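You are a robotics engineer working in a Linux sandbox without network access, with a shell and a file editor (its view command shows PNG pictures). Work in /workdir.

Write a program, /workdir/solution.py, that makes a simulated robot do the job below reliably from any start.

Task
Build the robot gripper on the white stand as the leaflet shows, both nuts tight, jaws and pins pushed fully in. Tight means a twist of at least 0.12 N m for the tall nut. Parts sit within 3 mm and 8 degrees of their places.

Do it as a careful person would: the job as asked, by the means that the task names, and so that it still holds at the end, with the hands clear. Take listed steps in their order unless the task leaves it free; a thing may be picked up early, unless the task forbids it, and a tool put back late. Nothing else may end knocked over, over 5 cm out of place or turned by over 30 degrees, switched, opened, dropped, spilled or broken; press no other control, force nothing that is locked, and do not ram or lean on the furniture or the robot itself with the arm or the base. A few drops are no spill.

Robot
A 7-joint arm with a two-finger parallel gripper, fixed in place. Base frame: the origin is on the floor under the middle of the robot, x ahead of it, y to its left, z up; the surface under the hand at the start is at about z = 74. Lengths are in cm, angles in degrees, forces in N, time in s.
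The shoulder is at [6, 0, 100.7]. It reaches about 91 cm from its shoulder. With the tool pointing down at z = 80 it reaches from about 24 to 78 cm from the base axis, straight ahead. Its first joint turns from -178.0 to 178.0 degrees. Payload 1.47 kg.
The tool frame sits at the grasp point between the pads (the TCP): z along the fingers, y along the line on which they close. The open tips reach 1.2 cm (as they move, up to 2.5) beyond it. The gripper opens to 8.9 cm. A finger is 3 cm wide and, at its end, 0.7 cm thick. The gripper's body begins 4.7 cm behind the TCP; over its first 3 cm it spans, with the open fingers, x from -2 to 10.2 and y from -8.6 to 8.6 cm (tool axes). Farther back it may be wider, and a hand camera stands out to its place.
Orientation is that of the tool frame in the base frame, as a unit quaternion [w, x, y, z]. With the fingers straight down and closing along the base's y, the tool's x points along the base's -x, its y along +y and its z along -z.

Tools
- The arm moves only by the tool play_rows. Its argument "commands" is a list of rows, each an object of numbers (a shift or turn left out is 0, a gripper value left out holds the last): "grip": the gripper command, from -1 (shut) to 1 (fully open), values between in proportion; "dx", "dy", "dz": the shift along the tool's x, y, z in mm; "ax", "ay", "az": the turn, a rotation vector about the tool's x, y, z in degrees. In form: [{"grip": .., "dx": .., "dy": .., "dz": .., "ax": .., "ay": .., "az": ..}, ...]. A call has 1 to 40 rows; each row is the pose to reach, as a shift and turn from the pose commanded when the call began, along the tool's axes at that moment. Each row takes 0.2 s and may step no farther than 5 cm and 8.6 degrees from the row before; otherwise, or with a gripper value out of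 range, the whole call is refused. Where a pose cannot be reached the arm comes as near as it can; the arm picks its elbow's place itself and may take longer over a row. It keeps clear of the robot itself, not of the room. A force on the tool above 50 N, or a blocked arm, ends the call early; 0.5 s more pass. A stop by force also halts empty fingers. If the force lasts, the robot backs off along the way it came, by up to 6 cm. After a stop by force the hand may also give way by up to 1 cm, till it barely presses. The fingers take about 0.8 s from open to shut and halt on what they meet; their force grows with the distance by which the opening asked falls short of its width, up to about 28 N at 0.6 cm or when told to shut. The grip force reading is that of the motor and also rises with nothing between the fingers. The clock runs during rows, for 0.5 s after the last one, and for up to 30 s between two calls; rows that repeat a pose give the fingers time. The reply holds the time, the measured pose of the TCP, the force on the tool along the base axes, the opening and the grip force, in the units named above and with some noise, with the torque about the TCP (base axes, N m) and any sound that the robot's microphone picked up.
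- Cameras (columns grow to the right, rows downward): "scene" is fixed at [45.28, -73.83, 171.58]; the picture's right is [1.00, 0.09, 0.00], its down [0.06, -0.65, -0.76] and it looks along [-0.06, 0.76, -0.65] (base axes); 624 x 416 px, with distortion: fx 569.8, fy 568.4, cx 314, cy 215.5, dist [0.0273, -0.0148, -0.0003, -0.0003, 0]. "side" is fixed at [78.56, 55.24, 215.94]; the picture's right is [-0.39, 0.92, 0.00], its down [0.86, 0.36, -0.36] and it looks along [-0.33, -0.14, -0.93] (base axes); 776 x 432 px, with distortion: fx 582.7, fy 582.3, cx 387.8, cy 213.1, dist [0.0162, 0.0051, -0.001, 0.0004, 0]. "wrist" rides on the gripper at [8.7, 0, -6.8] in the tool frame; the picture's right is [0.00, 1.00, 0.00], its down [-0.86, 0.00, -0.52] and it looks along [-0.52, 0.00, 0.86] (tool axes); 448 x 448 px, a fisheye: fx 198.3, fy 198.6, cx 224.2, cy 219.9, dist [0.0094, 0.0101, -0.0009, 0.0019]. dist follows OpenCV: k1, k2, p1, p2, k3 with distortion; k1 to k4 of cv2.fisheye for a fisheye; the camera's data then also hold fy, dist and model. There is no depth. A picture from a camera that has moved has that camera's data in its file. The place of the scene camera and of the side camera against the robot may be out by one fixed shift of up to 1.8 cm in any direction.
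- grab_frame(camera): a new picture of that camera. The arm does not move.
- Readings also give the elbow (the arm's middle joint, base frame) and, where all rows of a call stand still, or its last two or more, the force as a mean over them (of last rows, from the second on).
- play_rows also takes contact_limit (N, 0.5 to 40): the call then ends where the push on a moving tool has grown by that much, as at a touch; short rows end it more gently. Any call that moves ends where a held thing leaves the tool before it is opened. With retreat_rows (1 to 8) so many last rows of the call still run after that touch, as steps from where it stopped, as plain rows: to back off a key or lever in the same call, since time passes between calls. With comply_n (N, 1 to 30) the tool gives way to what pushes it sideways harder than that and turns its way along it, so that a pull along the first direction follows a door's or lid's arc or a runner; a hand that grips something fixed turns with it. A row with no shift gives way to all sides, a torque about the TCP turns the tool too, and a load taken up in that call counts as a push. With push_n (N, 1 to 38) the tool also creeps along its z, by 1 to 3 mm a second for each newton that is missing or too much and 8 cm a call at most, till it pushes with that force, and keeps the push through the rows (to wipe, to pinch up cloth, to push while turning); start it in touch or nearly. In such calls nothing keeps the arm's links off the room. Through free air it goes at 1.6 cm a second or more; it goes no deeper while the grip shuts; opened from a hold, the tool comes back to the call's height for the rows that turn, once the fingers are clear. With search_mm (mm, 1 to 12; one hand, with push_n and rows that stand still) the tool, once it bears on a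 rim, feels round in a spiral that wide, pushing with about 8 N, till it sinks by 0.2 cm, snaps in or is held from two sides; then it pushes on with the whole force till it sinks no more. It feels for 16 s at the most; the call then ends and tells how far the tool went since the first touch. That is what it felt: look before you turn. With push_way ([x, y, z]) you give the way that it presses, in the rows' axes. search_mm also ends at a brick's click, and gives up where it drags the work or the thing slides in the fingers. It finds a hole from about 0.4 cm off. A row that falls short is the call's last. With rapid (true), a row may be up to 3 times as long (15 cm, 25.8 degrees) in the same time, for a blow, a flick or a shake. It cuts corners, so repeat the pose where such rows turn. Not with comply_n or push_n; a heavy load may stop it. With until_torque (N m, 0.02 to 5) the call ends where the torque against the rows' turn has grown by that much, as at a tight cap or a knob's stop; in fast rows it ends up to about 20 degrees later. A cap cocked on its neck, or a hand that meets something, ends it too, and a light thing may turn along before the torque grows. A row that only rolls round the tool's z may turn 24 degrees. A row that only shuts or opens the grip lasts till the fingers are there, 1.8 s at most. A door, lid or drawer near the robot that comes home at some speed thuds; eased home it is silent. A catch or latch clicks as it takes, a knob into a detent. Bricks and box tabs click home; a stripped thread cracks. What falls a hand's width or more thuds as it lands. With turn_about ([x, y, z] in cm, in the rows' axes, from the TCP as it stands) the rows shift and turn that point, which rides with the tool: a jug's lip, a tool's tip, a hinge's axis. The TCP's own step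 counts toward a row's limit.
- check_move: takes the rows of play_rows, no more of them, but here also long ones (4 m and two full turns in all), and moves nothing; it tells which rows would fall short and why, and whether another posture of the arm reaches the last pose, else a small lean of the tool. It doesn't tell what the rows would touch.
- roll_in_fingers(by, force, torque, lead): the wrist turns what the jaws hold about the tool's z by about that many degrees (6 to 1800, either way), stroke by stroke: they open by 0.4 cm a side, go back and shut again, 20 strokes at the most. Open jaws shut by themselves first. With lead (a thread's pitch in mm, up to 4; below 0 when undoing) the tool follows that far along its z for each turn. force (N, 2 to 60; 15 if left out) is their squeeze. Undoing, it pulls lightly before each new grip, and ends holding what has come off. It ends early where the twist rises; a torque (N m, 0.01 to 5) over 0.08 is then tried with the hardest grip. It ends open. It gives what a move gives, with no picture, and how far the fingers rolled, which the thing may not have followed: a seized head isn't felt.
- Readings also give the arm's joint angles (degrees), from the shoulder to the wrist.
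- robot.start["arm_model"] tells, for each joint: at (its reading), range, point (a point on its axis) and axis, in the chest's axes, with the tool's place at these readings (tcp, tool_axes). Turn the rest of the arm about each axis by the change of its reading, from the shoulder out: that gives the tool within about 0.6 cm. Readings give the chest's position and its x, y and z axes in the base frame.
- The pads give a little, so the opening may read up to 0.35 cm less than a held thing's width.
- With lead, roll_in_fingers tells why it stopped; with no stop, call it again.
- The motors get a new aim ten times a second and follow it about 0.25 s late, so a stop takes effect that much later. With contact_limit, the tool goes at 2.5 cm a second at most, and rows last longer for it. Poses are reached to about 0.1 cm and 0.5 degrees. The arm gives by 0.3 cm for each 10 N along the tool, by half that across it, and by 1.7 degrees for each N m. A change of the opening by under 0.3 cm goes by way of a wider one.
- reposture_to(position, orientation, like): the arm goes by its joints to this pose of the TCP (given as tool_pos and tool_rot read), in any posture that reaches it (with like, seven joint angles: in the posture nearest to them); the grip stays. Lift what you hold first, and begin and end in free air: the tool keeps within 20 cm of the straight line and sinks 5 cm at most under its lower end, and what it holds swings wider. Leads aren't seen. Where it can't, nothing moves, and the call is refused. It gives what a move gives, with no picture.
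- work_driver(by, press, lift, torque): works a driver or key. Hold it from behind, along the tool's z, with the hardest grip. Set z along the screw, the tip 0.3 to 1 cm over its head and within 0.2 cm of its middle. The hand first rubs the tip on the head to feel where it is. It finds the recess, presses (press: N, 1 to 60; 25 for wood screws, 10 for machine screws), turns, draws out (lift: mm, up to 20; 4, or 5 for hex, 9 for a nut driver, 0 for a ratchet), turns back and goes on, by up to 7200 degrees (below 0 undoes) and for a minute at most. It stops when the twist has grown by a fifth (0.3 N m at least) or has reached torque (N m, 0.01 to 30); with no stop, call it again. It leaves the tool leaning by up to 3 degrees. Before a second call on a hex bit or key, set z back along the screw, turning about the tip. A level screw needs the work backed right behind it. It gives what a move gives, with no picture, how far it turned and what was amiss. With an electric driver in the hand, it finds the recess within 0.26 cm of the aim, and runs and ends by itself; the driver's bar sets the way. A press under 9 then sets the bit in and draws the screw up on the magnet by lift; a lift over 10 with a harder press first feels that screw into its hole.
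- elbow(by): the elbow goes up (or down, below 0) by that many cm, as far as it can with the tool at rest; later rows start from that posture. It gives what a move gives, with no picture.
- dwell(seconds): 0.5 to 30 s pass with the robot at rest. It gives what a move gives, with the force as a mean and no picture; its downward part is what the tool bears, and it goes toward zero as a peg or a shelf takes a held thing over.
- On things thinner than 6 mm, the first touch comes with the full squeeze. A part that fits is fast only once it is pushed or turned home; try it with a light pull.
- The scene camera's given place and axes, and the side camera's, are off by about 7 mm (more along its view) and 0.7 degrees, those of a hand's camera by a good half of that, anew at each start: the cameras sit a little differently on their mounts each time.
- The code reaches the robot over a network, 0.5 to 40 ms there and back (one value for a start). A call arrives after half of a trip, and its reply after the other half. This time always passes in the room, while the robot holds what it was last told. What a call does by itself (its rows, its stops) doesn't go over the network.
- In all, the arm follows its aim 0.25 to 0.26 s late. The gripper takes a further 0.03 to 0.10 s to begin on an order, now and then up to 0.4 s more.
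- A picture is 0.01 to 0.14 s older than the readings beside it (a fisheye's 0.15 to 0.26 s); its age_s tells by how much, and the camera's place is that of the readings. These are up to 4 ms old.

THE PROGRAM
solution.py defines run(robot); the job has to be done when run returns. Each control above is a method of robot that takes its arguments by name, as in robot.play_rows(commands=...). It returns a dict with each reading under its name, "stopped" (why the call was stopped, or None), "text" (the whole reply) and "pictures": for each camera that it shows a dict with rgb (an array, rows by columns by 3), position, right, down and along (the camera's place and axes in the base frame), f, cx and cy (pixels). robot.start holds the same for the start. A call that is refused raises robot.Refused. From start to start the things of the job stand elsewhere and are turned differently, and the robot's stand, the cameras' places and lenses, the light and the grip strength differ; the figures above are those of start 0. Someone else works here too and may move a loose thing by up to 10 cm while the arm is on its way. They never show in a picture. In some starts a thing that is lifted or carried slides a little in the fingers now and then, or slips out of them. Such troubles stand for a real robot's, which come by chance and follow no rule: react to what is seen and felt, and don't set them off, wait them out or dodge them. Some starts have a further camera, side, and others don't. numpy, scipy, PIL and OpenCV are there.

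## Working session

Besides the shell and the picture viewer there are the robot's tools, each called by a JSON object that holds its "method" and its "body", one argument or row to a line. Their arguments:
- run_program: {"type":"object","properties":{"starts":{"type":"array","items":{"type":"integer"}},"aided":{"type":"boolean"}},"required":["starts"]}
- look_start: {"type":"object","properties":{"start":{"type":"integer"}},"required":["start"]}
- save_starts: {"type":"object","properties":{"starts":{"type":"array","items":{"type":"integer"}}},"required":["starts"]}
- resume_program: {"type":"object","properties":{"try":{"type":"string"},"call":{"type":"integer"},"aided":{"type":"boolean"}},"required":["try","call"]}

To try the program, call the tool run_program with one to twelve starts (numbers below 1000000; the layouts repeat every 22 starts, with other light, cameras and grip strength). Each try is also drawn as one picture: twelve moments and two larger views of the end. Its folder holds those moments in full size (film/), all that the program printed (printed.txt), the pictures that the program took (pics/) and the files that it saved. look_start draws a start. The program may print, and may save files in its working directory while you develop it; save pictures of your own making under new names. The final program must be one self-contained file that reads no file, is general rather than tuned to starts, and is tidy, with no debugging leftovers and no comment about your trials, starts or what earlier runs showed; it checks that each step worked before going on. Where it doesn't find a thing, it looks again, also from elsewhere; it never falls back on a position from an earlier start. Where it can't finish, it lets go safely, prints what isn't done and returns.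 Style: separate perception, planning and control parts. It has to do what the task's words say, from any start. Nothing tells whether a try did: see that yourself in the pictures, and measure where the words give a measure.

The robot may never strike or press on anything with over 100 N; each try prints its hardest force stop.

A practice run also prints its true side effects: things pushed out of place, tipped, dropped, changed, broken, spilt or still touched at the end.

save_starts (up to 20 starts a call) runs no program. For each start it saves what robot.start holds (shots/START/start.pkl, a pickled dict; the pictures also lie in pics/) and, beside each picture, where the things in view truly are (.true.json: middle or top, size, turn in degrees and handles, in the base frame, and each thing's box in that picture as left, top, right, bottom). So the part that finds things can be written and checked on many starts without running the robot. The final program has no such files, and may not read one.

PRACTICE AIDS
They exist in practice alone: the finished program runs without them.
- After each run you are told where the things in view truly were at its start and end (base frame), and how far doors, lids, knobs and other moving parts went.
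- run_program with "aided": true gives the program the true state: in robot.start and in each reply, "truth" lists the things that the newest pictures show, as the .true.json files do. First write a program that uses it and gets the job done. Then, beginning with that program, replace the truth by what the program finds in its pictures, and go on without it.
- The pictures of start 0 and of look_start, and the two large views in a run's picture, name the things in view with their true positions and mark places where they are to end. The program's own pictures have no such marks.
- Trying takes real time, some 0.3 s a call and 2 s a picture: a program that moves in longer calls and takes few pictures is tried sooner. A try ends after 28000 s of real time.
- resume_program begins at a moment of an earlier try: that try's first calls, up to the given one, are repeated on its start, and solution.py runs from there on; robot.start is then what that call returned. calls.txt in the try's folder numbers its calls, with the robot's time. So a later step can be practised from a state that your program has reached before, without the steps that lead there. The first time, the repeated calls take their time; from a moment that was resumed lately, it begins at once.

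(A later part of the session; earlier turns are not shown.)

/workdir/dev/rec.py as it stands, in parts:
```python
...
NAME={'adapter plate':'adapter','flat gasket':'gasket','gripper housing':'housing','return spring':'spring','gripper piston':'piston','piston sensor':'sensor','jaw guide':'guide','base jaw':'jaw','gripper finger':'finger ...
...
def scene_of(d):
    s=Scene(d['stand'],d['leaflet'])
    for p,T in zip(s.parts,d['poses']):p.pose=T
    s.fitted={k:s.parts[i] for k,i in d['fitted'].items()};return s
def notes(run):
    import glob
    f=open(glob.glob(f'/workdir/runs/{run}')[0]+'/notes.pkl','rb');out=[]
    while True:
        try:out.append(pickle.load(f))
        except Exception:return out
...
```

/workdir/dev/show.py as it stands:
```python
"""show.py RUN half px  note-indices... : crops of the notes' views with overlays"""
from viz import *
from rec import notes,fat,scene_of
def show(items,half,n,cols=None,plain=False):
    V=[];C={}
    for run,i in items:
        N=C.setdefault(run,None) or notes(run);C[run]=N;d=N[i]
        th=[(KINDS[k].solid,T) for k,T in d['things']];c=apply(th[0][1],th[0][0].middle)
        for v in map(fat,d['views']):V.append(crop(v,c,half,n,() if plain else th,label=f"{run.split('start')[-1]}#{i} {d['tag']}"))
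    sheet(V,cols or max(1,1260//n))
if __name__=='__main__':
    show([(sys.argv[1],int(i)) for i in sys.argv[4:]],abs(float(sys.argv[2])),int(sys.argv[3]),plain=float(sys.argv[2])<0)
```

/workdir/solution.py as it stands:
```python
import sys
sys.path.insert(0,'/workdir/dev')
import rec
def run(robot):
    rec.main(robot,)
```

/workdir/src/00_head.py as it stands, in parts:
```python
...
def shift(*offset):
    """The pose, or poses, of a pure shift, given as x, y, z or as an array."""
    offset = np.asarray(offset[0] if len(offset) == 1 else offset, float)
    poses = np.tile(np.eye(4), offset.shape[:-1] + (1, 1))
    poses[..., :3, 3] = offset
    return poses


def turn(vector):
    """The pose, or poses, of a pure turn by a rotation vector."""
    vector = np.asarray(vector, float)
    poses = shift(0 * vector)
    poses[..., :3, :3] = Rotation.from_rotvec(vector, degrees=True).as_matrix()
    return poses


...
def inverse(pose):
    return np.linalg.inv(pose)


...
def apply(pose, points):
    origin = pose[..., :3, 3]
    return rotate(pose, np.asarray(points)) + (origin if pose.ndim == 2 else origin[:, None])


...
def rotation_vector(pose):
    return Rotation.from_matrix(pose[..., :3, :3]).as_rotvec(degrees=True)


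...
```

```bash
cd /workdir; cat > dev/lg.sh <<'E'
#!/bin/bash
# lg.sh RUN START from to [exclude-regex]
awk -v a=$3 -v b=$4 '{n=substr($1,2)+0} n>=a&&n<=b' /workdir/runs/$1_start$2/log.txt | grep -v -E "^#[0-9]+ c[0-9]+ t[0-9]+ cpu[0-9]+ (${5:-held|lifted|before}) " | sed 's/ cpu[0-9]*//; s/ t[0-9]* / /; s/  */ /g; s/ c[0-9]* / /; s/\([ \[-]\)0\./\1./g; s/TRUE//; s/ None//g' | cut -c1-130
E
chmod +x dev/lg.sh; n=$(grep -m1 "STEP 11" runs/010_start2/log.txt | cut -d' ' -f1 | tr -d '#'); dev/lg.sh 010 2 $n 306 "held|lifted|before|shut|locate" | tail -62; for s in 3 4; do n=$(grep -m1 " met " runs/010_start$s/log.txt | cut -d' ' -f1 | tr -d '#'); dev/lg.sh 010 $s $((n-3)) $n X; done
```

```text
#230 STEP 11 right finger 279
#232 plan finger True .43 2.10 .00 .00
#237 ready 2.10 [-.05 .03 -.07] tilt 0/0
#238 in False .04 [-.7, -.2, 4.1]
#239 push .04 [-1.2, -2.7, 11.7]
#240 check .61 .70 1.00 [.08 .05 .52] [ .02 .02 -.04] tilt 0/0
#241 support left jaw [ .04 . -. ] -.09 [ .02 -.02 .03] tilt 0/0
#242 support right finger [.01 . . ] -.02 [.01 .03 .03] tilt 0/0
#243 STEP 12 left finger 279
#245 plan finger True .12 2.10 .00 .00
#250 ready 2.08 [-.04 .04 . ] tilt 0/0
#251 in False .06 [-.4, -.8, 3.0]
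#252 push .04 [-3.1, -3.4, 11.9]
#253 check .61 .56 .96 [.06 .05 .97] [ .02 .03 -.03] tilt 0/1
#254 support right finger [-. -. .] 1.15 [.01 .03 .03] tilt 0/0
#255 support left finger [ . -.01 . ] -.21 [.02 .02 .03] tilt 0/0
#256 STEP 13 right pin 279
#258 plan pin False 2.06 1.38 15.00 15.00
#263 plan pin True 2.54 1.38 2.84 .00
#268 ready 1.41 [ .04 -.01 -.02] tilt 20/90
#269 in True 2.33 [.2, .1, 1.4]
#270 search stopped in row 5: it sank and bears again, or is held from two sides; the commanded pose is now the measured one -.40 
#271 check .65 .82 .45 [.11 .03 .92] [.09 .06 .03] tilt 19/91
#272 support right finger [ .06 -. . ] -1.85 [-.03 -.03 .03] tilt 0/0
#273 support left finger [-. .01 . ] -.01 [.02 .03 .03] tilt 0/0
#274 STEP 14 left pin 279
#276 plan pin False 2.43 1.38 3.14 15.00
#281 plan pin True 2.68 1.38 1.93 15.00
#286 ready 1.34 [ .06 -.07 -.08] tilt 27/90
#287 in True 2.30 [-.1, .0, -.4]
#288 search stopped in row 5: it sank and bears again, or is held from two sides; the commanded pose is now the measured one -.23 
#289 check .62 .81 .42 [.05 .03 2.12] [-.03 -. .01] tilt 34/92
#290 support right finger [ .04 -.01 . ] -.55 [-.05 .01 .03] tilt 0/0
#291 support left finger [-. -.05 -. ] -1.51 [-.02 -.01 .03] tilt 0/0
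#292 STEP 15 right pad 279
#294 plan pad True .07 2.20 .00 .00
#299 ready 2.19 [ .04 . -.31] tilt 1/0
#300 in True .30 [.7, .2, -.1]
#301 push .29 [-2.9, -2.5, 12.8]
#302 search .30 [-.8, 1.4, 5.7]
#303 in True 1.75 [.3, .1, 1.4]
#304 search .30 [-1.4, -1.7, 6.4]
#305 MISHAP the part does not go in
#221 locate pin .63 .84 .14 35.40 [.06 .01 . ] tilt 0/90
#222 plan pin False 1.39 1.38 .00 .00
#223 before .69 .80 1.00 [.06 .01 . ] tilt 0/90
#224 met .63 [.2, -.8, 1.5]
#202 locate pin .61 .78 .14 28.07 [.03 .08 .01] tilt 0/90
#203 plan pin False 2.76 1.38 15.00 15.00
#204 before .50 .77 1.00 [.03 .08 .01] tilt 0/90
#205 met .58 [.3, -.5, .8]
```

```bash
cd /workdir; dev/lg.sh 010 8 220 226 X; dev/lg.sh 010 6 33 44 "lifted"; echo; dev/lg.sh 010 15 150 160 "held|lifted|before|shut|support"; n=$(grep -m1 "STEP 13" runs/010_start15/log.txt | cut -d' ' -f1 | tr -d '#'); dev/lg.sh 010 15 $n 900 "held|lifted|before|shut|support|ready|plan|MISHAP" | grep -E "check|home|review"; grep -h " home " runs/010_start[01]/log.txt | cut -d' ' -f5-
```

```text
#220 MISHAP the part does not sit in its place
#221 unsure pin .39 .20 [ .15 2.05 -.09] tilt 12/71
#222 locate pin .38 .48 4.01 123.59 [1.2 .09 .65] tilt 12/43
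#223 plan pin False 7.75 4.10 48.35 .00
#224 review pin .13 .04 .83 [1.2 .09 .65] tilt 12/43
#225 before .28 -.00 .83 [1.2 .09 .65] tilt 12/43
#226 shut .00 4.10 [-.05 .09 -.22] [-4.2, -1.7, 5.7]
#33 unsure adapter .26 .08 [ 2.22 2.62 -.06] tilt 0/0
#34 locate adapter .32 .38 2.02 179.48 [ 1.05 1.23 -.06] tilt 0/0
#35 plan adapter True .48 5.60 .00 .00
#36 before .20 -.00 1.00 [ 1.05 1.23 -.06] tilt 0/0
#37 shut 5.60 5.60 [ .05 .02 -.04] [.6, .3, -.2]
#38 held 5.60 [1.04 1.25 .04] tilt 0/0
#40 ready 5.60 [ 1.59 -.03 -.01] tilt 0/0
#41 in True 6.78 [.2, -.2, .1]
#42 search 5.78 [-1.7, .4, 7.0]
#43 in True 5.75 [2.8, -.7, -.9]
#44 search stopped in row 5: it sank and bears again, or is held from two sides; the commanded pose is now the measured one 4.90 [

#151 ready 1.16 [ .01 -. -.33] tilt 0/0
#152 in True .29 [-.6, .2, -.3]
#153 push .29 [-1.4, -1.2, 2.7]
#154 search stopped in row 5: it sank and bears again, or is held from two sides; the commanded pose is now the measured one .27 [
#155 check .58 .40 .90 [.34 .03 .75] [-.01 -.06 -.39] tilt 0/1
#156 MISHAP the part does not sit in its place
#157 unsure piston .58 .30 [-.02 -. -.32] tilt 0/4
#158 locate piston .58 .30 .09 92.42 [-.01 .01 -.32] tilt 0/4
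#159 plan piston True .22 1.18 .00 .00
#349 check .63 .78 .41 [.26 .06 1.8 ] [.01 .03 .01] tilt 12/91
#358 check .60 .72 .41 [.01 .04 3.78] [ .06 .05 -.02] tilt 11/94
#378 check .59 .85 .42 [.24 .08 4.53] [ .01 .1 -.06] tilt 168/95
#387 check .63 .79 .43 [.29 .03 3.83] [ .06 .02 -.03] tilt 169/94
#396 check .61 .83 .43 [.34 .02 3.12] [ .01 .05 -.01] tilt 168/93
#405 check .59 .83 .42 [.22 . 3.44] [-.01 .04 -.01] tilt 168/93
#414 check .59 .83 .44 [.24 .06 4.69] [ .01 .01 -.06] tilt 168/95
#423 check .60 .78 .41 [.17 .05 4.04] [ .04 -.01 -.02] tilt 168/94
#436 check .69 .92 .99 [. .01 .5 ] [-.02 .05 -.06] tilt 0/0
#458 check .72 .91 .99 [.01 .12 1.69] [-.05 .01 -.07] tilt 0/2
#459 STEP 17 home 280
#460 home left pin .32 [-11.0, -1.1, 3.9]
#461 home right pin .23 [-10.5, -1.8, 3.8]
#462 home left jaw .18 [.7, 10.4, -.4]
#463 home right jaw .29 [-1.4, -11.1, 4.4]
STEP 17 home 279
home left pin 0.28 [-6.9, -8.0, 4.4]
home right pin 0.26 [-6.4, -5.7, 3.3]
home left jaw 0.23 [-8.5, 5.4, 0.6]
home right jaw 0.23 [6.1, -7.8, 1.1]
STEP 17 home 278
home left pin 0.25 [-9.8, 0.0, 4.7]
home right pin 0.23 [-9.5, 0.3, 3.2]
home left jaw 0.20 [0.1, 9.6, 0.2]
home right jaw 0.22 [-1.0, -10.1, 2.7]
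```

```bash
cd /workdir/dev; python3 - <<'E'
from show import *
show([('010_start8',222),('010_start8',229),('010_start8',224),('010_start8',232)],4,300,cols=4)
E
```

```text
(no output)
```

View /workdir/pics/v.png

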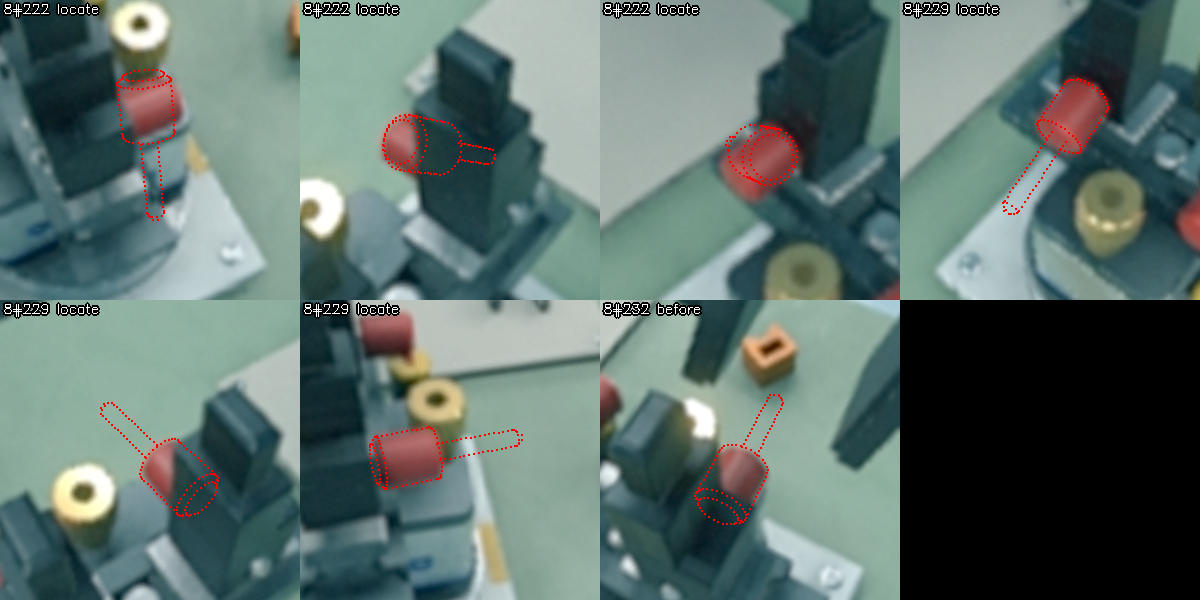

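```bash
cd /workdir/dev; cat > fin.py <<'E'
"""true final places in the stand's frame"""
from rec import *
import sys,glob
def stand_frame(N,truth):
    S=[n for n in N if n['state']][-1]['state']['stand'].copy();yaw=round(rotation_vector(S)[2]/45)*45
    return shift(S[0,3],S[1,3],77)@turn(yaw*Z)
def rel(N,d,kinds):
    S=inverse(stand_frame(N,d['truth']))
    return sorted([(NAME[t['name']],apply(S,t['centre']).round(2).tolist(),t['tilt']) for t in d['truth'] if NAME.get(t['name']) in kinds],key=lambda r:(r[1][0]>0,r[0]))
if __name__=='__main__':
  for s in sys.argv[2:]:
    N=notes(f'{sys.argv[1]}_start{s}')
    print(s,*[f'{k}{c[0],c[1]}' for k,c,t in rel(N,N[-1],('jaw','finger','pin','guide'))])
E
python3 fin.py 010 0 1 15; python3 - <<'E'
from fin import *
N=notes('010_start15');print(N[-1]['truth'][9])
for i in (349,358,378,387,396):
    d=N[i];sc=scene_of(d['state']);S=inverse(stand_frame(N,0));side='right' if i<360 else 'left'
    print(i,[r for r in rel(N,d,('jaw','finger','pin')) if r[1][2]>5 and (r[1][0]>0)==(i<360)],apply(S,sc.fitted[side+' finger'].middle),apply(S,sc.fitted[side+' jaw'].middle))
E
cd ..; grep -h " check " runs/010_start*/log.txt >/dev/null; python3 - <<'E'
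import glob,re,collections,numpy as np
np.set_printoptions(precision=2,suppress=True,linewidth=200)
D=collections.defaultdict(list);I=collections.defaultdict(list)
for f in glob.glob('/workdir/runs/010_start*/log.txt'):
    for l in open(f):
        w=l.replace('[',' ').replace(']',' ').split()
        if len(w)<6:continue
        if w[4]=='STEP':st=int(w[5])
        if w[4]=='check':D[st].append(list(map(float,w[5:11])))
        if w[4]=='in':I[st].append(float(w[6]))
for k in sorted(D):a=np.array(D[k]);print(k,'min',a.min(0)[:4],'med',np.median(a,0),'max',a.max(0)[3:],'in',np.sort(I[k])[::-1][:5])
E
```

```text
0 finger(-2.41, 0.05) guide(-0.0, -0.09) jaw(-2.34, -0.02) pin(-2.34, -0.58) finger(2.26, 0.05) jaw(2.19, -0.02) pin(2.26, -0.65)
1 finger(-2.41, 0.12) guide(-0.01, 0.02) jaw(-2.41, 0.12) pin(-2.41, -0.58) finger(2.19, 0.02) jaw(2.19, 0.02) pin(2.19, -0.58)
15 finger(-2.46, 0.09) guide(-0.06, -0.01) jaw(-2.46, 0.09) pin(-2.46, -0.51) finger(2.24, 0.09) jaw(2.24, -0.01) pin(2.14, -0.61)
{'name': 'locking pin', 'centre': [46.4, 25.8, 85.7], 'size': [1.4, 4.1, 1.4], 'yaw': -91.0, 'tilt': 12, 'foot_top_z': [84.8, 86.6]}
349 [('finger', [2.34, -0.01, 11.0], 0), ('jaw', [2.34, -0.01, 7.6], 0), ('pin', [2.24, -0.81, 8.7], 12)] [ 2.33  0.04 11.01] [2.39 0.02 7.61]
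358 [('finger', [2.24, 0.09, 11.0], 0), ('jaw', [2.24, 0.09, 7.6], 0), ('pin', [2.24, -0.51, 8.7], 11)] [ 2.33  0.04 11.01] [2.39 0.02 7.61]
378 [('finger', [-2.36, 0.09, 11.0], 0), ('jaw', [-2.26, 0.09, 7.6], 0), ('pin', [-2.36, -0.71, 8.7], 168)] [-2.32  0.12 11.01] [-2.32  0.1   7.61]
387 [('finger', [-2.36, -0.01, 11.0], 0), ('jaw', [-2.36, -0.01, 7.6], 0), ('pin', [-2.36, -0.71, 8.7], 169)] [-2.32  0.12 11.01] [-2.32  0.1   7.61]
396 [('finger', [-2.36, 0.09, 11.0], 0), ('jaw', [-2.36, 0.09, 7.6], 0), ('pin', [-2.36, -0.81, 8.7], 168)] [-2.32  0.12 11.01] [-2.32  0.1   7.61]
0 min [ 0.63 -0.14  0.93 -0.06] med [ 0.73  0.05  0.94 -0.03  0.06  0.87] max [-0.    0.08  1.3 ] in [6.78 5.75 0.54 0.14 0.05]
1 min [0.7  0.93 0.92 0.01] med [0.76 0.94 0.93 0.05 0.05 0.49] max [0.08 0.08 0.97] in [3.55 3.49 0.08 0.06 0.03]
2 min [0.67 0.34 0.96 0.01] med [0.7  0.37 0.97 0.02 0.04 0.44] max [0.05 0.08 0.63] in [3.94 0.5  0.48 0.09 0.04]
3 min [0.63 0.58 0.75 0.13] med [0.71 0.65 0.76 0.15 0.07 0.63] max [0.21 0.17 0.97] in [0.22 0.03 0.03 0.03 0.02]
4 min [ 0.51 -0.39  0.75 -0.06] med [ 0.58 -0.39  0.76  0.04  0.05  2.64] max [0.16 0.15 4.76] in [0.07 0.04 0.02 0.01 0.01]
5 min [0.57 0.38 0.85 0.04] med [0.66 0.41 0.87 0.07 0.04 1.25] max [0.34 0.08 1.84] in [0.29 0.26 0.06 0.06 0.05]
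6 min [0.58 0.08 0.94 0.02] med [0.64 0.11 0.94 0.05 0.04 0.25] max [0.08 0.08 0.44] in [0.17 0.03 0.03 0.02 0.02]
7 min [0.64 0.65 0.99 0.07] med [0.71 0.77 1.   0.08 0.02 0.61] max [0.1  0.04 1.58] in [ 0.03 -0.    0.   -0.01 -0.01]
8 min [0.59 0.69 1.   0.03] med [0.68 0.81 1.   0.08 0.03 0.58] max [0.09 0.05 0.85] in [ 0.41  0.02 -0.   -0.   -0.01]
9 min [ 0.52 -0.32  0.73 -0.07] med [ 0.58 -0.24  0.74 -0.04  0.03  0.99] max [0.07 0.07 1.43] in [ 4.76  1.64  0.25 -0.05 -0.06]
10 min [ 0.48 -0.45  0.72 -0.08] med [ 0.58 -0.29  0.74 -0.06  0.04  1.15] max [0.01 0.05 1.69] in [ 1.63  1.2  -0.   -0.02 -0.03]
11 min [0.48 0.69 1.   0.03] med [0.61 0.71 1.   0.05 0.08 0.77] max [0.08 0.12 2.37] in [1.44 0.04 0.04 0.02 0.02]
12 min [ 0.27  0.36  0.94 -0.05] med [0.56 0.58 0.96 0.04 0.04 1.11] max [0.1  0.05 2.8 ] in [1.45 1.43 0.21 0.06 0.04]
13 min [0.6  0.72 0.41 0.01] med [0.67 0.81 0.43 0.1  0.04 2.  ] max [0.26 0.16 3.78] in [ 2.33  2.29  2.26  0.02 -0.03]
14 min [0.28 0.24 0.41 0.05] med [0.6  0.82 0.42 0.23 0.04 3.63] max [0.34 0.08 5.34] in [2.33 2.3  2.29 2.16 0.11]
15 min [ 0.21 -0.67  0.99  0.  ] med [0.69 0.92 0.99 0.03 0.06 1.25] max [0.04 0.11 6.58] in [1.75 1.75 1.74 1.74 1.73]
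16 min [0.72 0.9  0.99 0.01] med [0.76 0.91 0.99 0.03 0.06 1.1 ] max [0.03 0.12 1.69] in [0.05 0.03 0.03]
```

```bash
cd /workdir; ls; wc -l src/*; cat build.sh
```

```text
build.sh
data
dev
pics
runs
shots
solution.py
src
start0
   112 src/00_head.py
   194 src/10_solids.py
   111 src/11_shapes.py
   114 src/12_kinds.py
   291 src/20_views.py
   291 src/21_locate.py
    64 src/22_bench.py
   205 src/30_kinematics.py
   230 src/31_grasps.py
   234 src/32_steps.py
   107 src/40_arm.py
    96 src/41_hand.py
   144 src/42_eyes.py
   173 src/43_builder.py
  2366 total
#!/bin/bash
# concatenates src/*.py into dev/lib.py; "final" writes solution.py without note(...) lines; "dev [args]" writes the logging stub
cd /workdir; python3 - "$1" "$2" <<'P'
import glob,sys,re
s='\n\n\n'.join(open(f).read().strip('\n') for f in sorted(glob.glob('src/*.py')))+'\n'
open('dev/lib.py','w').write(s)
f=''.join(l for l in s.splitlines(True) if not re.search(r'\bnote\(',l))
open('dev/final.py','w').write(f)
if sys.argv[1]=='final': open('solution.py','w').write(f)
if sys.argv[1]=='dev': open('solution.py','w').write(f"import sys\nsys.path.insert(0,'/workdir/dev')\nimport rec\ndef run(robot):\n    rec.main(robot,{sys.argv[2]})\n")
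P
```

```bash
cd /workdir; cat src/00_head.py src/10_solids.py src/11_shapes.py
```

```text
"""Builds the robot gripper on the white stand, in the order that the leaflet shows.

The file has five sections: geometry, solid models, perception, planning and control.
Lengths are in cm, angles in degrees and forces in N. A pose is a 4 x 4 matrix.
"""
from dataclasses import dataclass, field, replace
from functools import cache, cached_property, lru_cache, partial
from itertools import islice, product

import cv2
import numpy as np
from scipy.spatial.transform import Rotation

cv2.setNumThreads(1)


# ======================================================================================
# Geometry
# ======================================================================================

X, Y, Z = np.eye(3)


def unit(v):
    v = np.asarray(v)
    return v / (np.linalg.norm(v, axis=-1, keepdims=True) + 1e-9)


def dot(a, b):
    return np.einsum("...i,...i->...", a, b)


def shift(*offset):
    """The pose, or poses, of a pure shift, given as x, y, z or as an array."""
    offset = np.asarray(offset[0] if len(offset) == 1 else offset, float)
    poses = np.tile(np.eye(4), offset.shape[:-1] + (1, 1))
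    poses[..., :3, 3] = offset
    return poses


def turn(vector):
    """The pose, or poses, of a pure turn by a rotation vector."""
    vector = np.asarray(vector, float)
    poses = shift(0 * vector)
    poses[..., :3, :3] = Rotation.from_rotvec(vector, degrees=True).as_matrix()
    return poses


def frame(y, z, origin):
    """The pose with these y and z axes."""
    pose = shift(origin)
    pose[:3, :3] = np.column_stack([np.cross(y, z), y, z])
    return pose


def inverse(pose):
    return np.linalg.inv(pose)


def rotate(pose, vectors):
    return vectors @ np.swapaxes(pose[..., :3, :3], -1, -2)


def apply(pose, points):
    origin = pose[..., :3, 3]
    return rotate(pose, np.asarray(points)) + (origin if pose.ndim == 2 else origin[:, None])


def turn_about(point, vector):
    return shift(point) @ turn(vector) @ shift(-np.asarray(point))


def rotation_vector(pose):
    return Rotation.from_matrix(pose[..., :3, :3]).as_rotvec(degrees=True)


def angle_between(a, b):
    return np.degrees(np.arccos(np.clip(dot(unit(a), unit(b)), -1, 1)))


def swing(a, b):
    """The rotation vector of the shortest turn from direction a to direction b."""
    axis = np.cross(a, b)
    if np.linalg.norm(axis) < 1e-6:
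        axis = np.cross(a, X if abs(a[0]) < 0.9 else Y)
    return unit(axis) * angle_between(a, b)


def separation(a, b):
    """The distance and the angle between two poses."""
    return (np.linalg.norm(a[..., :3, 3] - b[..., :3, 3], axis=-1),
            np.linalg.norm(rotation_vector(inverse(a) @ b), axis=-1))


def line(a, b, step, angle):
    """Poses on the straight way from a (left out) to b, at most a step and an angle apart."""
    distance, turned = separation(a, b)
    count = max(1, int(np.ceil(max(distance / step, turned / angle))))
    share = np.arange(1, count + 1)[:, None] / count
    return (shift(share * (b[:3, 3] - a[:3, 3])) @ a
            @ turn(share * rotation_vector(inverse(a) @ b)))


def lattice(*axes):
    return np.stack(np.meshgrid(*axes, indexing="ij"), -1)


def sphere_points(count):
    z = 1 - (2 * np.arange(count) + 1) / count
    around = np.arange(count) * np.pi * (3 - np.sqrt(5))
    radius = np.sqrt(1 - z * z)
    return np.column_stack([radius * np.cos(around), radius * np.sin(around), z])
# ======================================================================================
# Solid models
# ======================================================================================

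TABLE, MAT, METAL, BLACK, SLATE, BLUE, ORANGE, YELLOW, BRASS, RED, PAPER, ROOM = range(12)
HOLE = None
ALONG_X = frame(Z, X, (0, 0, 0))
ALONG_Y = frame(X, Y, (0, 0, 0))
VIEW_DIRECTIONS = sphere_points(400)


class Block:
    """A prism of some material, or a hole, whose section is a rounded rectangle.

    Its profile lists heights, or pairs of a height and how much the section has grown there.
    """

    def __init__(self, material, size, profile, radius=0.0, at=(0, 0, 0), axes=np.eye(4)):
        self.material, self.radius = material, radius
        self.core = np.array(size) / 2 - radius
        self.heights, self.growth = np.array(
            [level if isinstance(level, tuple) else (level, 0) for level in profile], float).T
        self.pose = shift(at) @ axes
        self.to_local = inverse(self.pose).astype(np.float32)

    def distance(self, points):
        x, y, z = np.moveaxis(apply(self.to_local, points), -1, 0)
        x, y = np.abs(x) - self.core[0], np.abs(y) - self.core[1]
        side = self._corner(x, y) - self.radius - np.interp(z, self.heights, self.growth)
        ends = np.maximum(self.heights[0] - z, z - self.heights[-1])
        return self._corner(side, ends - (0.004 if self.material is HOLE else 0))

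    @staticmethod
    def _corner(a, b):
        return np.hypot(np.maximum(a, 0), np.maximum(b, 0)) + np.minimum(np.maximum(a, b), 0)

    def ring(self, height, spacing):
        """Points and tangents round the section at a height, in the block's own axes."""
        radius = self.radius + np.interp(height, self.heights, self.growth)
        core = self.core + (radius if self.radius == 0 else min(radius, 0))
        radius = max(radius, 0) if self.radius else 0
        angles = np.radians(90 * np.arange(4)[:, None] + np.linspace(0, 90, 25))
        corners = np.array([[1, 1], [-1, 1], [-1, -1], [1, -1]]) * core
        loop = corners[:, None] + radius * np.stack([np.cos(angles), np.sin(angles)], -1)
        loop = np.vstack([loop.reshape(-1, 2), loop[0, 0]])
        run = np.r_[0, np.cumsum(np.linalg.norm(np.diff(loop, axis=0), axis=1))]
        count = max(4, 2 * round(run[-1] / spacing / 2))
        stops = (np.arange(count) + 0.5) * run[-1] / count
        here, ahead = (np.column_stack([np.interp(s, run, loop[:, 0]),
                                        np.interp(s, run, loop[:, 1]), np.full(count, height)])
                       for s in (stops, stops + 1e-3))
        return here, unit(ahead - here)

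    def levels(self, spacing):
        count = max(1, round(np.ptp(self.heights) / spacing))
        return self.heights[0] + (np.arange(count) + 0.5) * np.ptp(self.heights) / count

    def edges(self, spacing):
        """Rows of point, tangent and radius. With a radius, the row is the axis of a round
        side, whose outline depends on where it is seen from."""
        rows = [[*point, *tangent, 0] for height in self.heights
                for point, tangent in zip(*self.ring(height, spacing))]
        corners = np.unique(np.array(list(product((-1, 1), repeat=2))) * self.core + 0.0, axis=0)
        for height, corner in product(self.levels(spacing), corners):
            grown = np.interp(height, self.heights, self.growth)
            if self.radius:
                rows += [[*corner, height, *Z, side * (self.radius + grown)] for side in (-1, 1)]
            else:
                rows.append([*(corner + np.sign(corner) * grown), height, *Z, 0])
        rows = np.array(rows)
        return np.column_stack([apply(self.pose, rows[:, :3]), rotate(self.pose, rows[:, 3:6]),
                                rows[:, 6]])

    def skin(self, spacing):
        """Points spread evenly over the surface."""
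        sides = [self.ring(height, spacing)[0] for height in self.levels(spacing)]
        counts = np.maximum(1, np.round(2 * (self.core + self.radius) / spacing))
        across = [(np.arange(count) - (count - 1) / 2) * spacing for count in counts]
        ends = lattice(*across, self.heights[[0, -1]]).reshape(-1, 3)
        points = apply(self.pose, np.vstack(sides + [ends]))
        return points[self.distance(points) < 0.01]


def rod(material, diameter, profile, **placement):
    return Block(material, (diameter, diameter), profile, diameter / 2, **placement)


class Solid:
    """Blocks joined together, less the holes among them."""

    def __init__(self, *blocks):
        self.blocks = blocks
        self.filled = [block for block in blocks if block.material is not HOLE]
        self.rings = [(block.material, [apply(block.pose, block.ring(height, 0.1)[0])
                                        for height in block.heights]) for block in self.filled]
        rims = np.vstack([ring for _, rings in self.rings for ring in rings])
        self.low, self.high = rims.min(0), rims.max(0)
        self.middle = (self.low + self.high) / 2
        self.reach = np.linalg.norm(rims - self.middle, axis=1).max()
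        self.spacing = 0.08 + 0.025 * self.reach
        self.voxel = 0.025 + 0.009 * self.reach

    def distance(self, points):
        """The signed distance from the surface; it is negative inside."""
        result = np.inf
        for block in self.filled:
            result = np.minimum(result, block.distance(points))
        for block in self.blocks:
            if block.material is HOLE:
                result = np.maximum(result, -block.distance(points))
        return result

    @cached_property
    def _interior(self):
        axes = [np.arange(low - self.voxel, high + 2 * self.voxel, self.voxel, dtype=np.float32)
                for low, high in zip(self.low, self.high)]
        return np.concatenate([self.distance(lattice(xs, *axes[1:])) < -0.6 * self.voxel
                               for xs in np.array_split(axes[0], 16)])

    def hides(self, points, directions):
        """Whether the solid lies in the way of rays that leave these points."""
        steps = 1.5 * self.voxel + 2 * self.reach * np.linspace(0, 1, 36) ** 1.7
        hidden = np.zeros(points.shape[:-1], bool)
        start = (points - self.low) / self.voxel + 1.5
        for step in steps / self.voxel:
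            cells = np.moveaxis((start + step * directions).astype(np.int32), -1, 0)
            hidden |= self._interior.take(np.ravel_multi_index(cells, self._interior.shape, "clip"))
        return hidden

    @cached_property
    def edges(self):
        """Rows of point, tangent, radius and how plainly the edge shows, in shuffled order."""
        rows = np.vstack([block.edges(self.spacing) for block in self.blocks])
        points, tangents = rows[:, :3], rows[:, 3:6]
        u = unit(np.cross(tangents, (0.31, 0.53, 0.79)))
        v = np.cross(tangents, u)
        filled = np.mean([self.distance(points + 0.03 * (np.cos(a) * u + np.sin(a) * v)) < 0
                          for a in np.radians(np.arange(0, 360, 10))], axis=0)
        plain = np.select([rows[:, 6] != 0, filled < 0.08, filled < 0.33, filled < 0.44,
                           filled < 0.58, filled < 0.9], [1, 0, 1, 0.6, 0, 0.4], 0)
        return np.random.default_rng(0).permutation(np.column_stack([rows, plain])[plain > 0])

    @cached_property
    def skin(self):
        """Rows of surface point, outward normal and material, in shuffled order."""
        points = np.vstack([block.skin(1.5 * self.spacing) for block in self.blocks])
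        normals = unit(np.column_stack([self.distance(points + 0.02 * axis)
                                        - self.distance(points - 0.02 * axis) for axis in (X, Y, Z)]))
        outer = ((self.distance(points + 0.04 * normals) > 0.015)
                 & (self.distance(points - 0.04 * normals) < -0.015))
        nearest = np.argmin([block.distance(points) for block in self.filled], axis=0)
        materials = np.array([block.material for block in self.filled])[nearest]
        return np.random.default_rng(0).permutation(
            np.column_stack([points, normals, materials])[outer])

    @cached_property
    def points(self):
        """Points on the faces and on the sharp edges, in shuffled order."""
        points = np.vstack([self.skin[:, :3], self.edges[self.edges[:, 6] == 0, :3]])
        return np.random.default_rng(0).permutation(points)

    def outline(self, eyes, count=None):
        """Edge points as each eye sees them: points, tangents and the length each stands for."""
        rows = self.edges[:count]
        centres, tangents, radii = rows[:, :3], rows[:, 3:6], rows[:, 6:7]
        sight = eyes[:, None] - centres
        across = np.cross(tangents, unit(sight))
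        points = centres + radii * unit(across)
        seen = ~self.hides(points, unit(sight)) & (np.abs(self.distance(points)) < 0.02)
        length = rows[:, 7] * self.spacing * len(self.edges) / len(rows)
        return (points, np.broadcast_to(tangents, points.shape),
                seen * length * np.linalg.norm(across, axis=-1))

    def faces(self, eyes, count=None):
        """Surface points as each eye sees them: points, materials and the area each stands for."""
        rows = self.skin[:count]
        sight = unit(eyes[:, None] - rows[:, :3])
        points = np.broadcast_to(rows[:, :3], sight.shape)
        area = (1.5 * self.spacing) ** 2 * len(self.skin) / len(rows)
        areas = area * np.maximum(dot(sight, rows[:, 3:6]), 0) * ~self.hides(points, sight)
        return points, np.broadcast_to(rows[:, 6:7].astype(int), areas.shape + (1,)), areas

    @cached_property
    def sketches(self):
        """A short outline and a few surface points for each of the VIEW_DIRECTIONS."""
        def thinned(points, values, weights, count):
            kept = np.argsort(weights <= 0.25 * weights.max(1, keepdims=True), axis=1,
                              kind="stable")[:, :count]
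            index = np.arange(len(kept))[:, None], kept
            scale = weights.sum(1, keepdims=True) / (weights[index].sum(1, keepdims=True) + 1e-9)
            return points[index], values[index], weights[index] * scale

        eyes = self.middle + VIEW_DIRECTIONS * (16 + self.reach)
        return thinned(*self.outline(eyes, 300), 72), thinned(*self.faces(eyes, 220), 48)
# The stand's frame has its origin on top of the round platform, x to the right and y to the back
# (the yellow mark is in front). A part's frame is that of its place there, at its foot.
TABLE_Z = 74.0
TABLE_IN_STAND = -3.0
STUDS = ((0, -3.0, 0), (0, 3.0, 0))
BOSS = (3.6, -2.73, 0)

TABLE_TOP = Block(TABLE, (120, 70), [-4, -3], at=(0, 14.5, 0))
TABLE_RIM = apply(TABLE_TOP.pose, TABLE_TOP.ring(TABLE_IN_STAND, 1.0)[0])
STAND = Solid(
    Block(METAL, (12.4, 11.2), [-3.0, -2.0]),
    rod(METAL, 9.3, [-2.2, -0.75, (-0.6, -0.15)]),
    rod(METAL, 8.9, [-1.0, 0]),
    *(rod(METAL, 0.57, [-0.2, 6.8, (6.95, -0.12)], at=at) for at in STUDS))
MATS = (Solid(Block(MAT, (28.9, 20.6), [-3.0, -2.2], at=(-25.05, 0.2, 0))),
        Solid(Block(MAT, (29.2, 25.1), [-3.0, -2.2], at=(25.17, -2.08, 0))))
BENCH = Solid(*MATS[0].blocks, *MATS[1].blocks, STAND.blocks[0])
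FIXTURES = (
    Solid(*(Block(MAT, (0.6, 6.6), [-2.2, -1.3], at=(x, 4.0, 0)) for x in (-25.7, -23.3))),
    Solid(Block(MAT, (2.0, 2.0), [-2.2, -0.9], at=(-28.0, -5.5, 0))),
    Solid(*(Block(MAT, (2.0, 0.6), [-2.2, -1.1], at=(x, -11.3, 0)) for x in (15.0, 21.0)),
          *(Block(MAT, (1.1, 0.6), [-2.2, -0.7], at=(x, -8.7, 0)) for x in (15.0, 21.0))),
    Solid(*(rod(MAT, 0.45, [-2.2, -1.4], at=(x, 5.5, 0)) for x in (29.0, 35.0))))
LEAFLET_LEAN = turn(-28.3 * X)
LEAFLET = Solid(
    Block(PAPER, (42.9, 0.4), [0, 31.4], axes=LEAFLET_LEAN),
    Block(PAPER, (42.9, 16.5), [0, 0.4], at=(0, 8.4, 0)))
ADAPTER = Solid(
    Block(BLACK, (5.6, 8.4), [0, 1.05], 1.3),
    rod(HOLE, 1.68, [0, 1.05]),
    *(rod(HOLE, 0.78, [0, 1.05], at=at) for at in STUDS))
GASKET = Solid(
    Block(BLUE, (4.8, 7.8), [0, 0.2], 0.6),
    rod(HOLE, 1.6, [0, 0.2]),
    *(rod(HOLE, 0.72, [0, 0.2], at=at) for at in STUDS))
HOUSING = Solid(
    Block(METAL, (4.8, 7.8), [0, 3.6], 0.6),
    rod(METAL, 1.85, [0.2, 2.15], at=BOSS),
    rod(HOLE, 1.12, [0.45, 2.15], at=BOSS),
    rod(HOLE, 3.42, [0.6, 3.6]),
    *(rod(HOLE, 0.82, [0, 3.6], at=at) for at in STUDS))
SENSOR = Solid(
    rod(METAL, 1.0, [(0, -0.12), 0.12, 2.1]),
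    rod(YELLOW, 1.48, [1.9, 4.15, (4.3, -0.12)]))
SPRING = Solid(
    rod(BLACK, 3.0, [0, 1.55]),
    rod(HOLE, 2.56, [0, 1.55]))
PISTON = Solid(
    rod(BRASS, 3.18, [(0, -0.15), 0.15, 0.9, (1.0, -0.07)]),
    rod(METAL, 1.18, [0.8, 3.25, (3.4, -0.15)]))
GUIDE = Solid(
    Block(SLATE, (11.2, 3.16), [0, 0.6]),
    Block(SLATE, (4.8, 7.8), [0, 0.6], 0.6),
    Block(SLATE, (8.6, 3.16), [0.2, 1.9]),
    Block(HOLE, (9.0, 1.56), [0.6, 1.9]),
    Block(HOLE, (9.0, 2.3), [0.6, 1.5]),
    rod(HOLE, 1.3, [0, 0.6]),
    *(rod(HOLE, 0.68, [0, 0.6], at=at) for at in STUDS))
NUT = Solid(
    rod(BRASS, 1.15, [0, 1.4]),
    rod(BRASS, 1.6, [1.2, 2.52, (2.6, -0.05)]),
    rod(HOLE, 0.62, [0, 2.6]))
JAW = Solid(
    Block(METAL, (3.4, 2.2), [0, 0.75]),
    Block(METAL, (3.4, 1.4), [0.5, 1.7]),
    Block(METAL, (3.4, 2.2), [1.35, 2.25]),
    Block(METAL, (1.2, 1.2), [2.1, 3.8, (4.0, -0.16)]),
    rod(HOLE, 0.6, [-0.6, 0.6], at=(0, 0, 3.1), axes=ALONG_Y))
FINGER = Solid(
    Block(BLACK, (2.2, 2.1), [0, 2.6]),
    Block(BLACK, (1.3, 2.1), [2.3, 4.6], at=(-0.45, 0, 0)),
    Block(BLACK, (0.7, 1.3), [4.4, 6.15, (6.3, -0.12)], at=(-0.45, 0, 0)),
    Block(HOLE, (1.3, 1.3), [(0, 0.15), 0.15, 1.85]),
    rod(HOLE, 0.7, [-1.05, 1.05], at=(0, 0, 0.85), axes=ALONG_Y))
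PIN = Solid(
    rod(METAL, 0.45, [(0, -0.12), 0.15, 2.7]),
    rod(RED, 1.38, [2.5, 3.95, (4.1, -0.15)]))
PAD = Solid(
    Block(ORANGE, (2.0, 2.2), [0, 2.0], at=(-0.2, 0, 0)),
    Block(HOLE, (0.76, 1.36), [(0, 0.15), 0.15, 2.0]),
    Block(HOLE, (0.5, 2.0), [(-1.2, 0.7), -0.78], at=(0, 0, 1.0), axes=ALONG_X))


OPEN_GAP = 8.9
CAMERA_IN_TOOL = shift(8.65, 0, -6.82) @ turn(-31.15 * Y) @ turn(90 * Z)


def tip_reach(gap):
    """How far the fingertips lie beyond the TCP; the fingers swing on links 5.5 cm long."""
    return np.sqrt(5.5 ** 2 - (gap / 2 - 0.9) ** 2) - 2.97


def hand_boxes(gap):
    """The robot's hand as boxes in the tool frame, each a low and a high corner. Only the half
    at positive y is given, and the first box is the finger's plate."""
    finger = [(1.6, 0.7, 0.0, 4.3), (1.3, 1.05, 0.5, 4.3), (1.1, 1.5, 1.0, 5.0),
              (1.0, 2.4, 3.8, 6.0), (1.0, 3.4, 5.2, 7.5), (0.7, 4.2, 7.0, 10.5)]
    tip = tip_reach(gap)
    boxes = [((-half, gap / 2, tip - end), (half, gap / 2 + thickness, tip - begin))
             for half, thickness, begin, end in finger]
    palm, body = ((-2.1, 0, -8), (2.1, 5.4, -4.7)), ((-5.9, 0, -15), (3.8, 5.4, -7.7))
    camera, stalk = ((7.3, 0, -10.4), (11.2, 1.7, -6)), ((3.8, 0, -13.5), (8, 0.7, -9))
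    wrist = ((-4.5, 0, -30), (4.5, 4.5, -15))
    return np.array(boxes + [palm, body, camera, stalk, wrist], np.float32)


def box_edges(box, spacing):
    """Points along the edges of a box."""
    return np.vstack([
        lattice(*(np.linspace(*box[:, i], 2 + (i == axis) * int(np.ptp(box[:, i]) / spacing))
                  for i in range(3))).reshape(-1, 3) for axis in range(3)])
```

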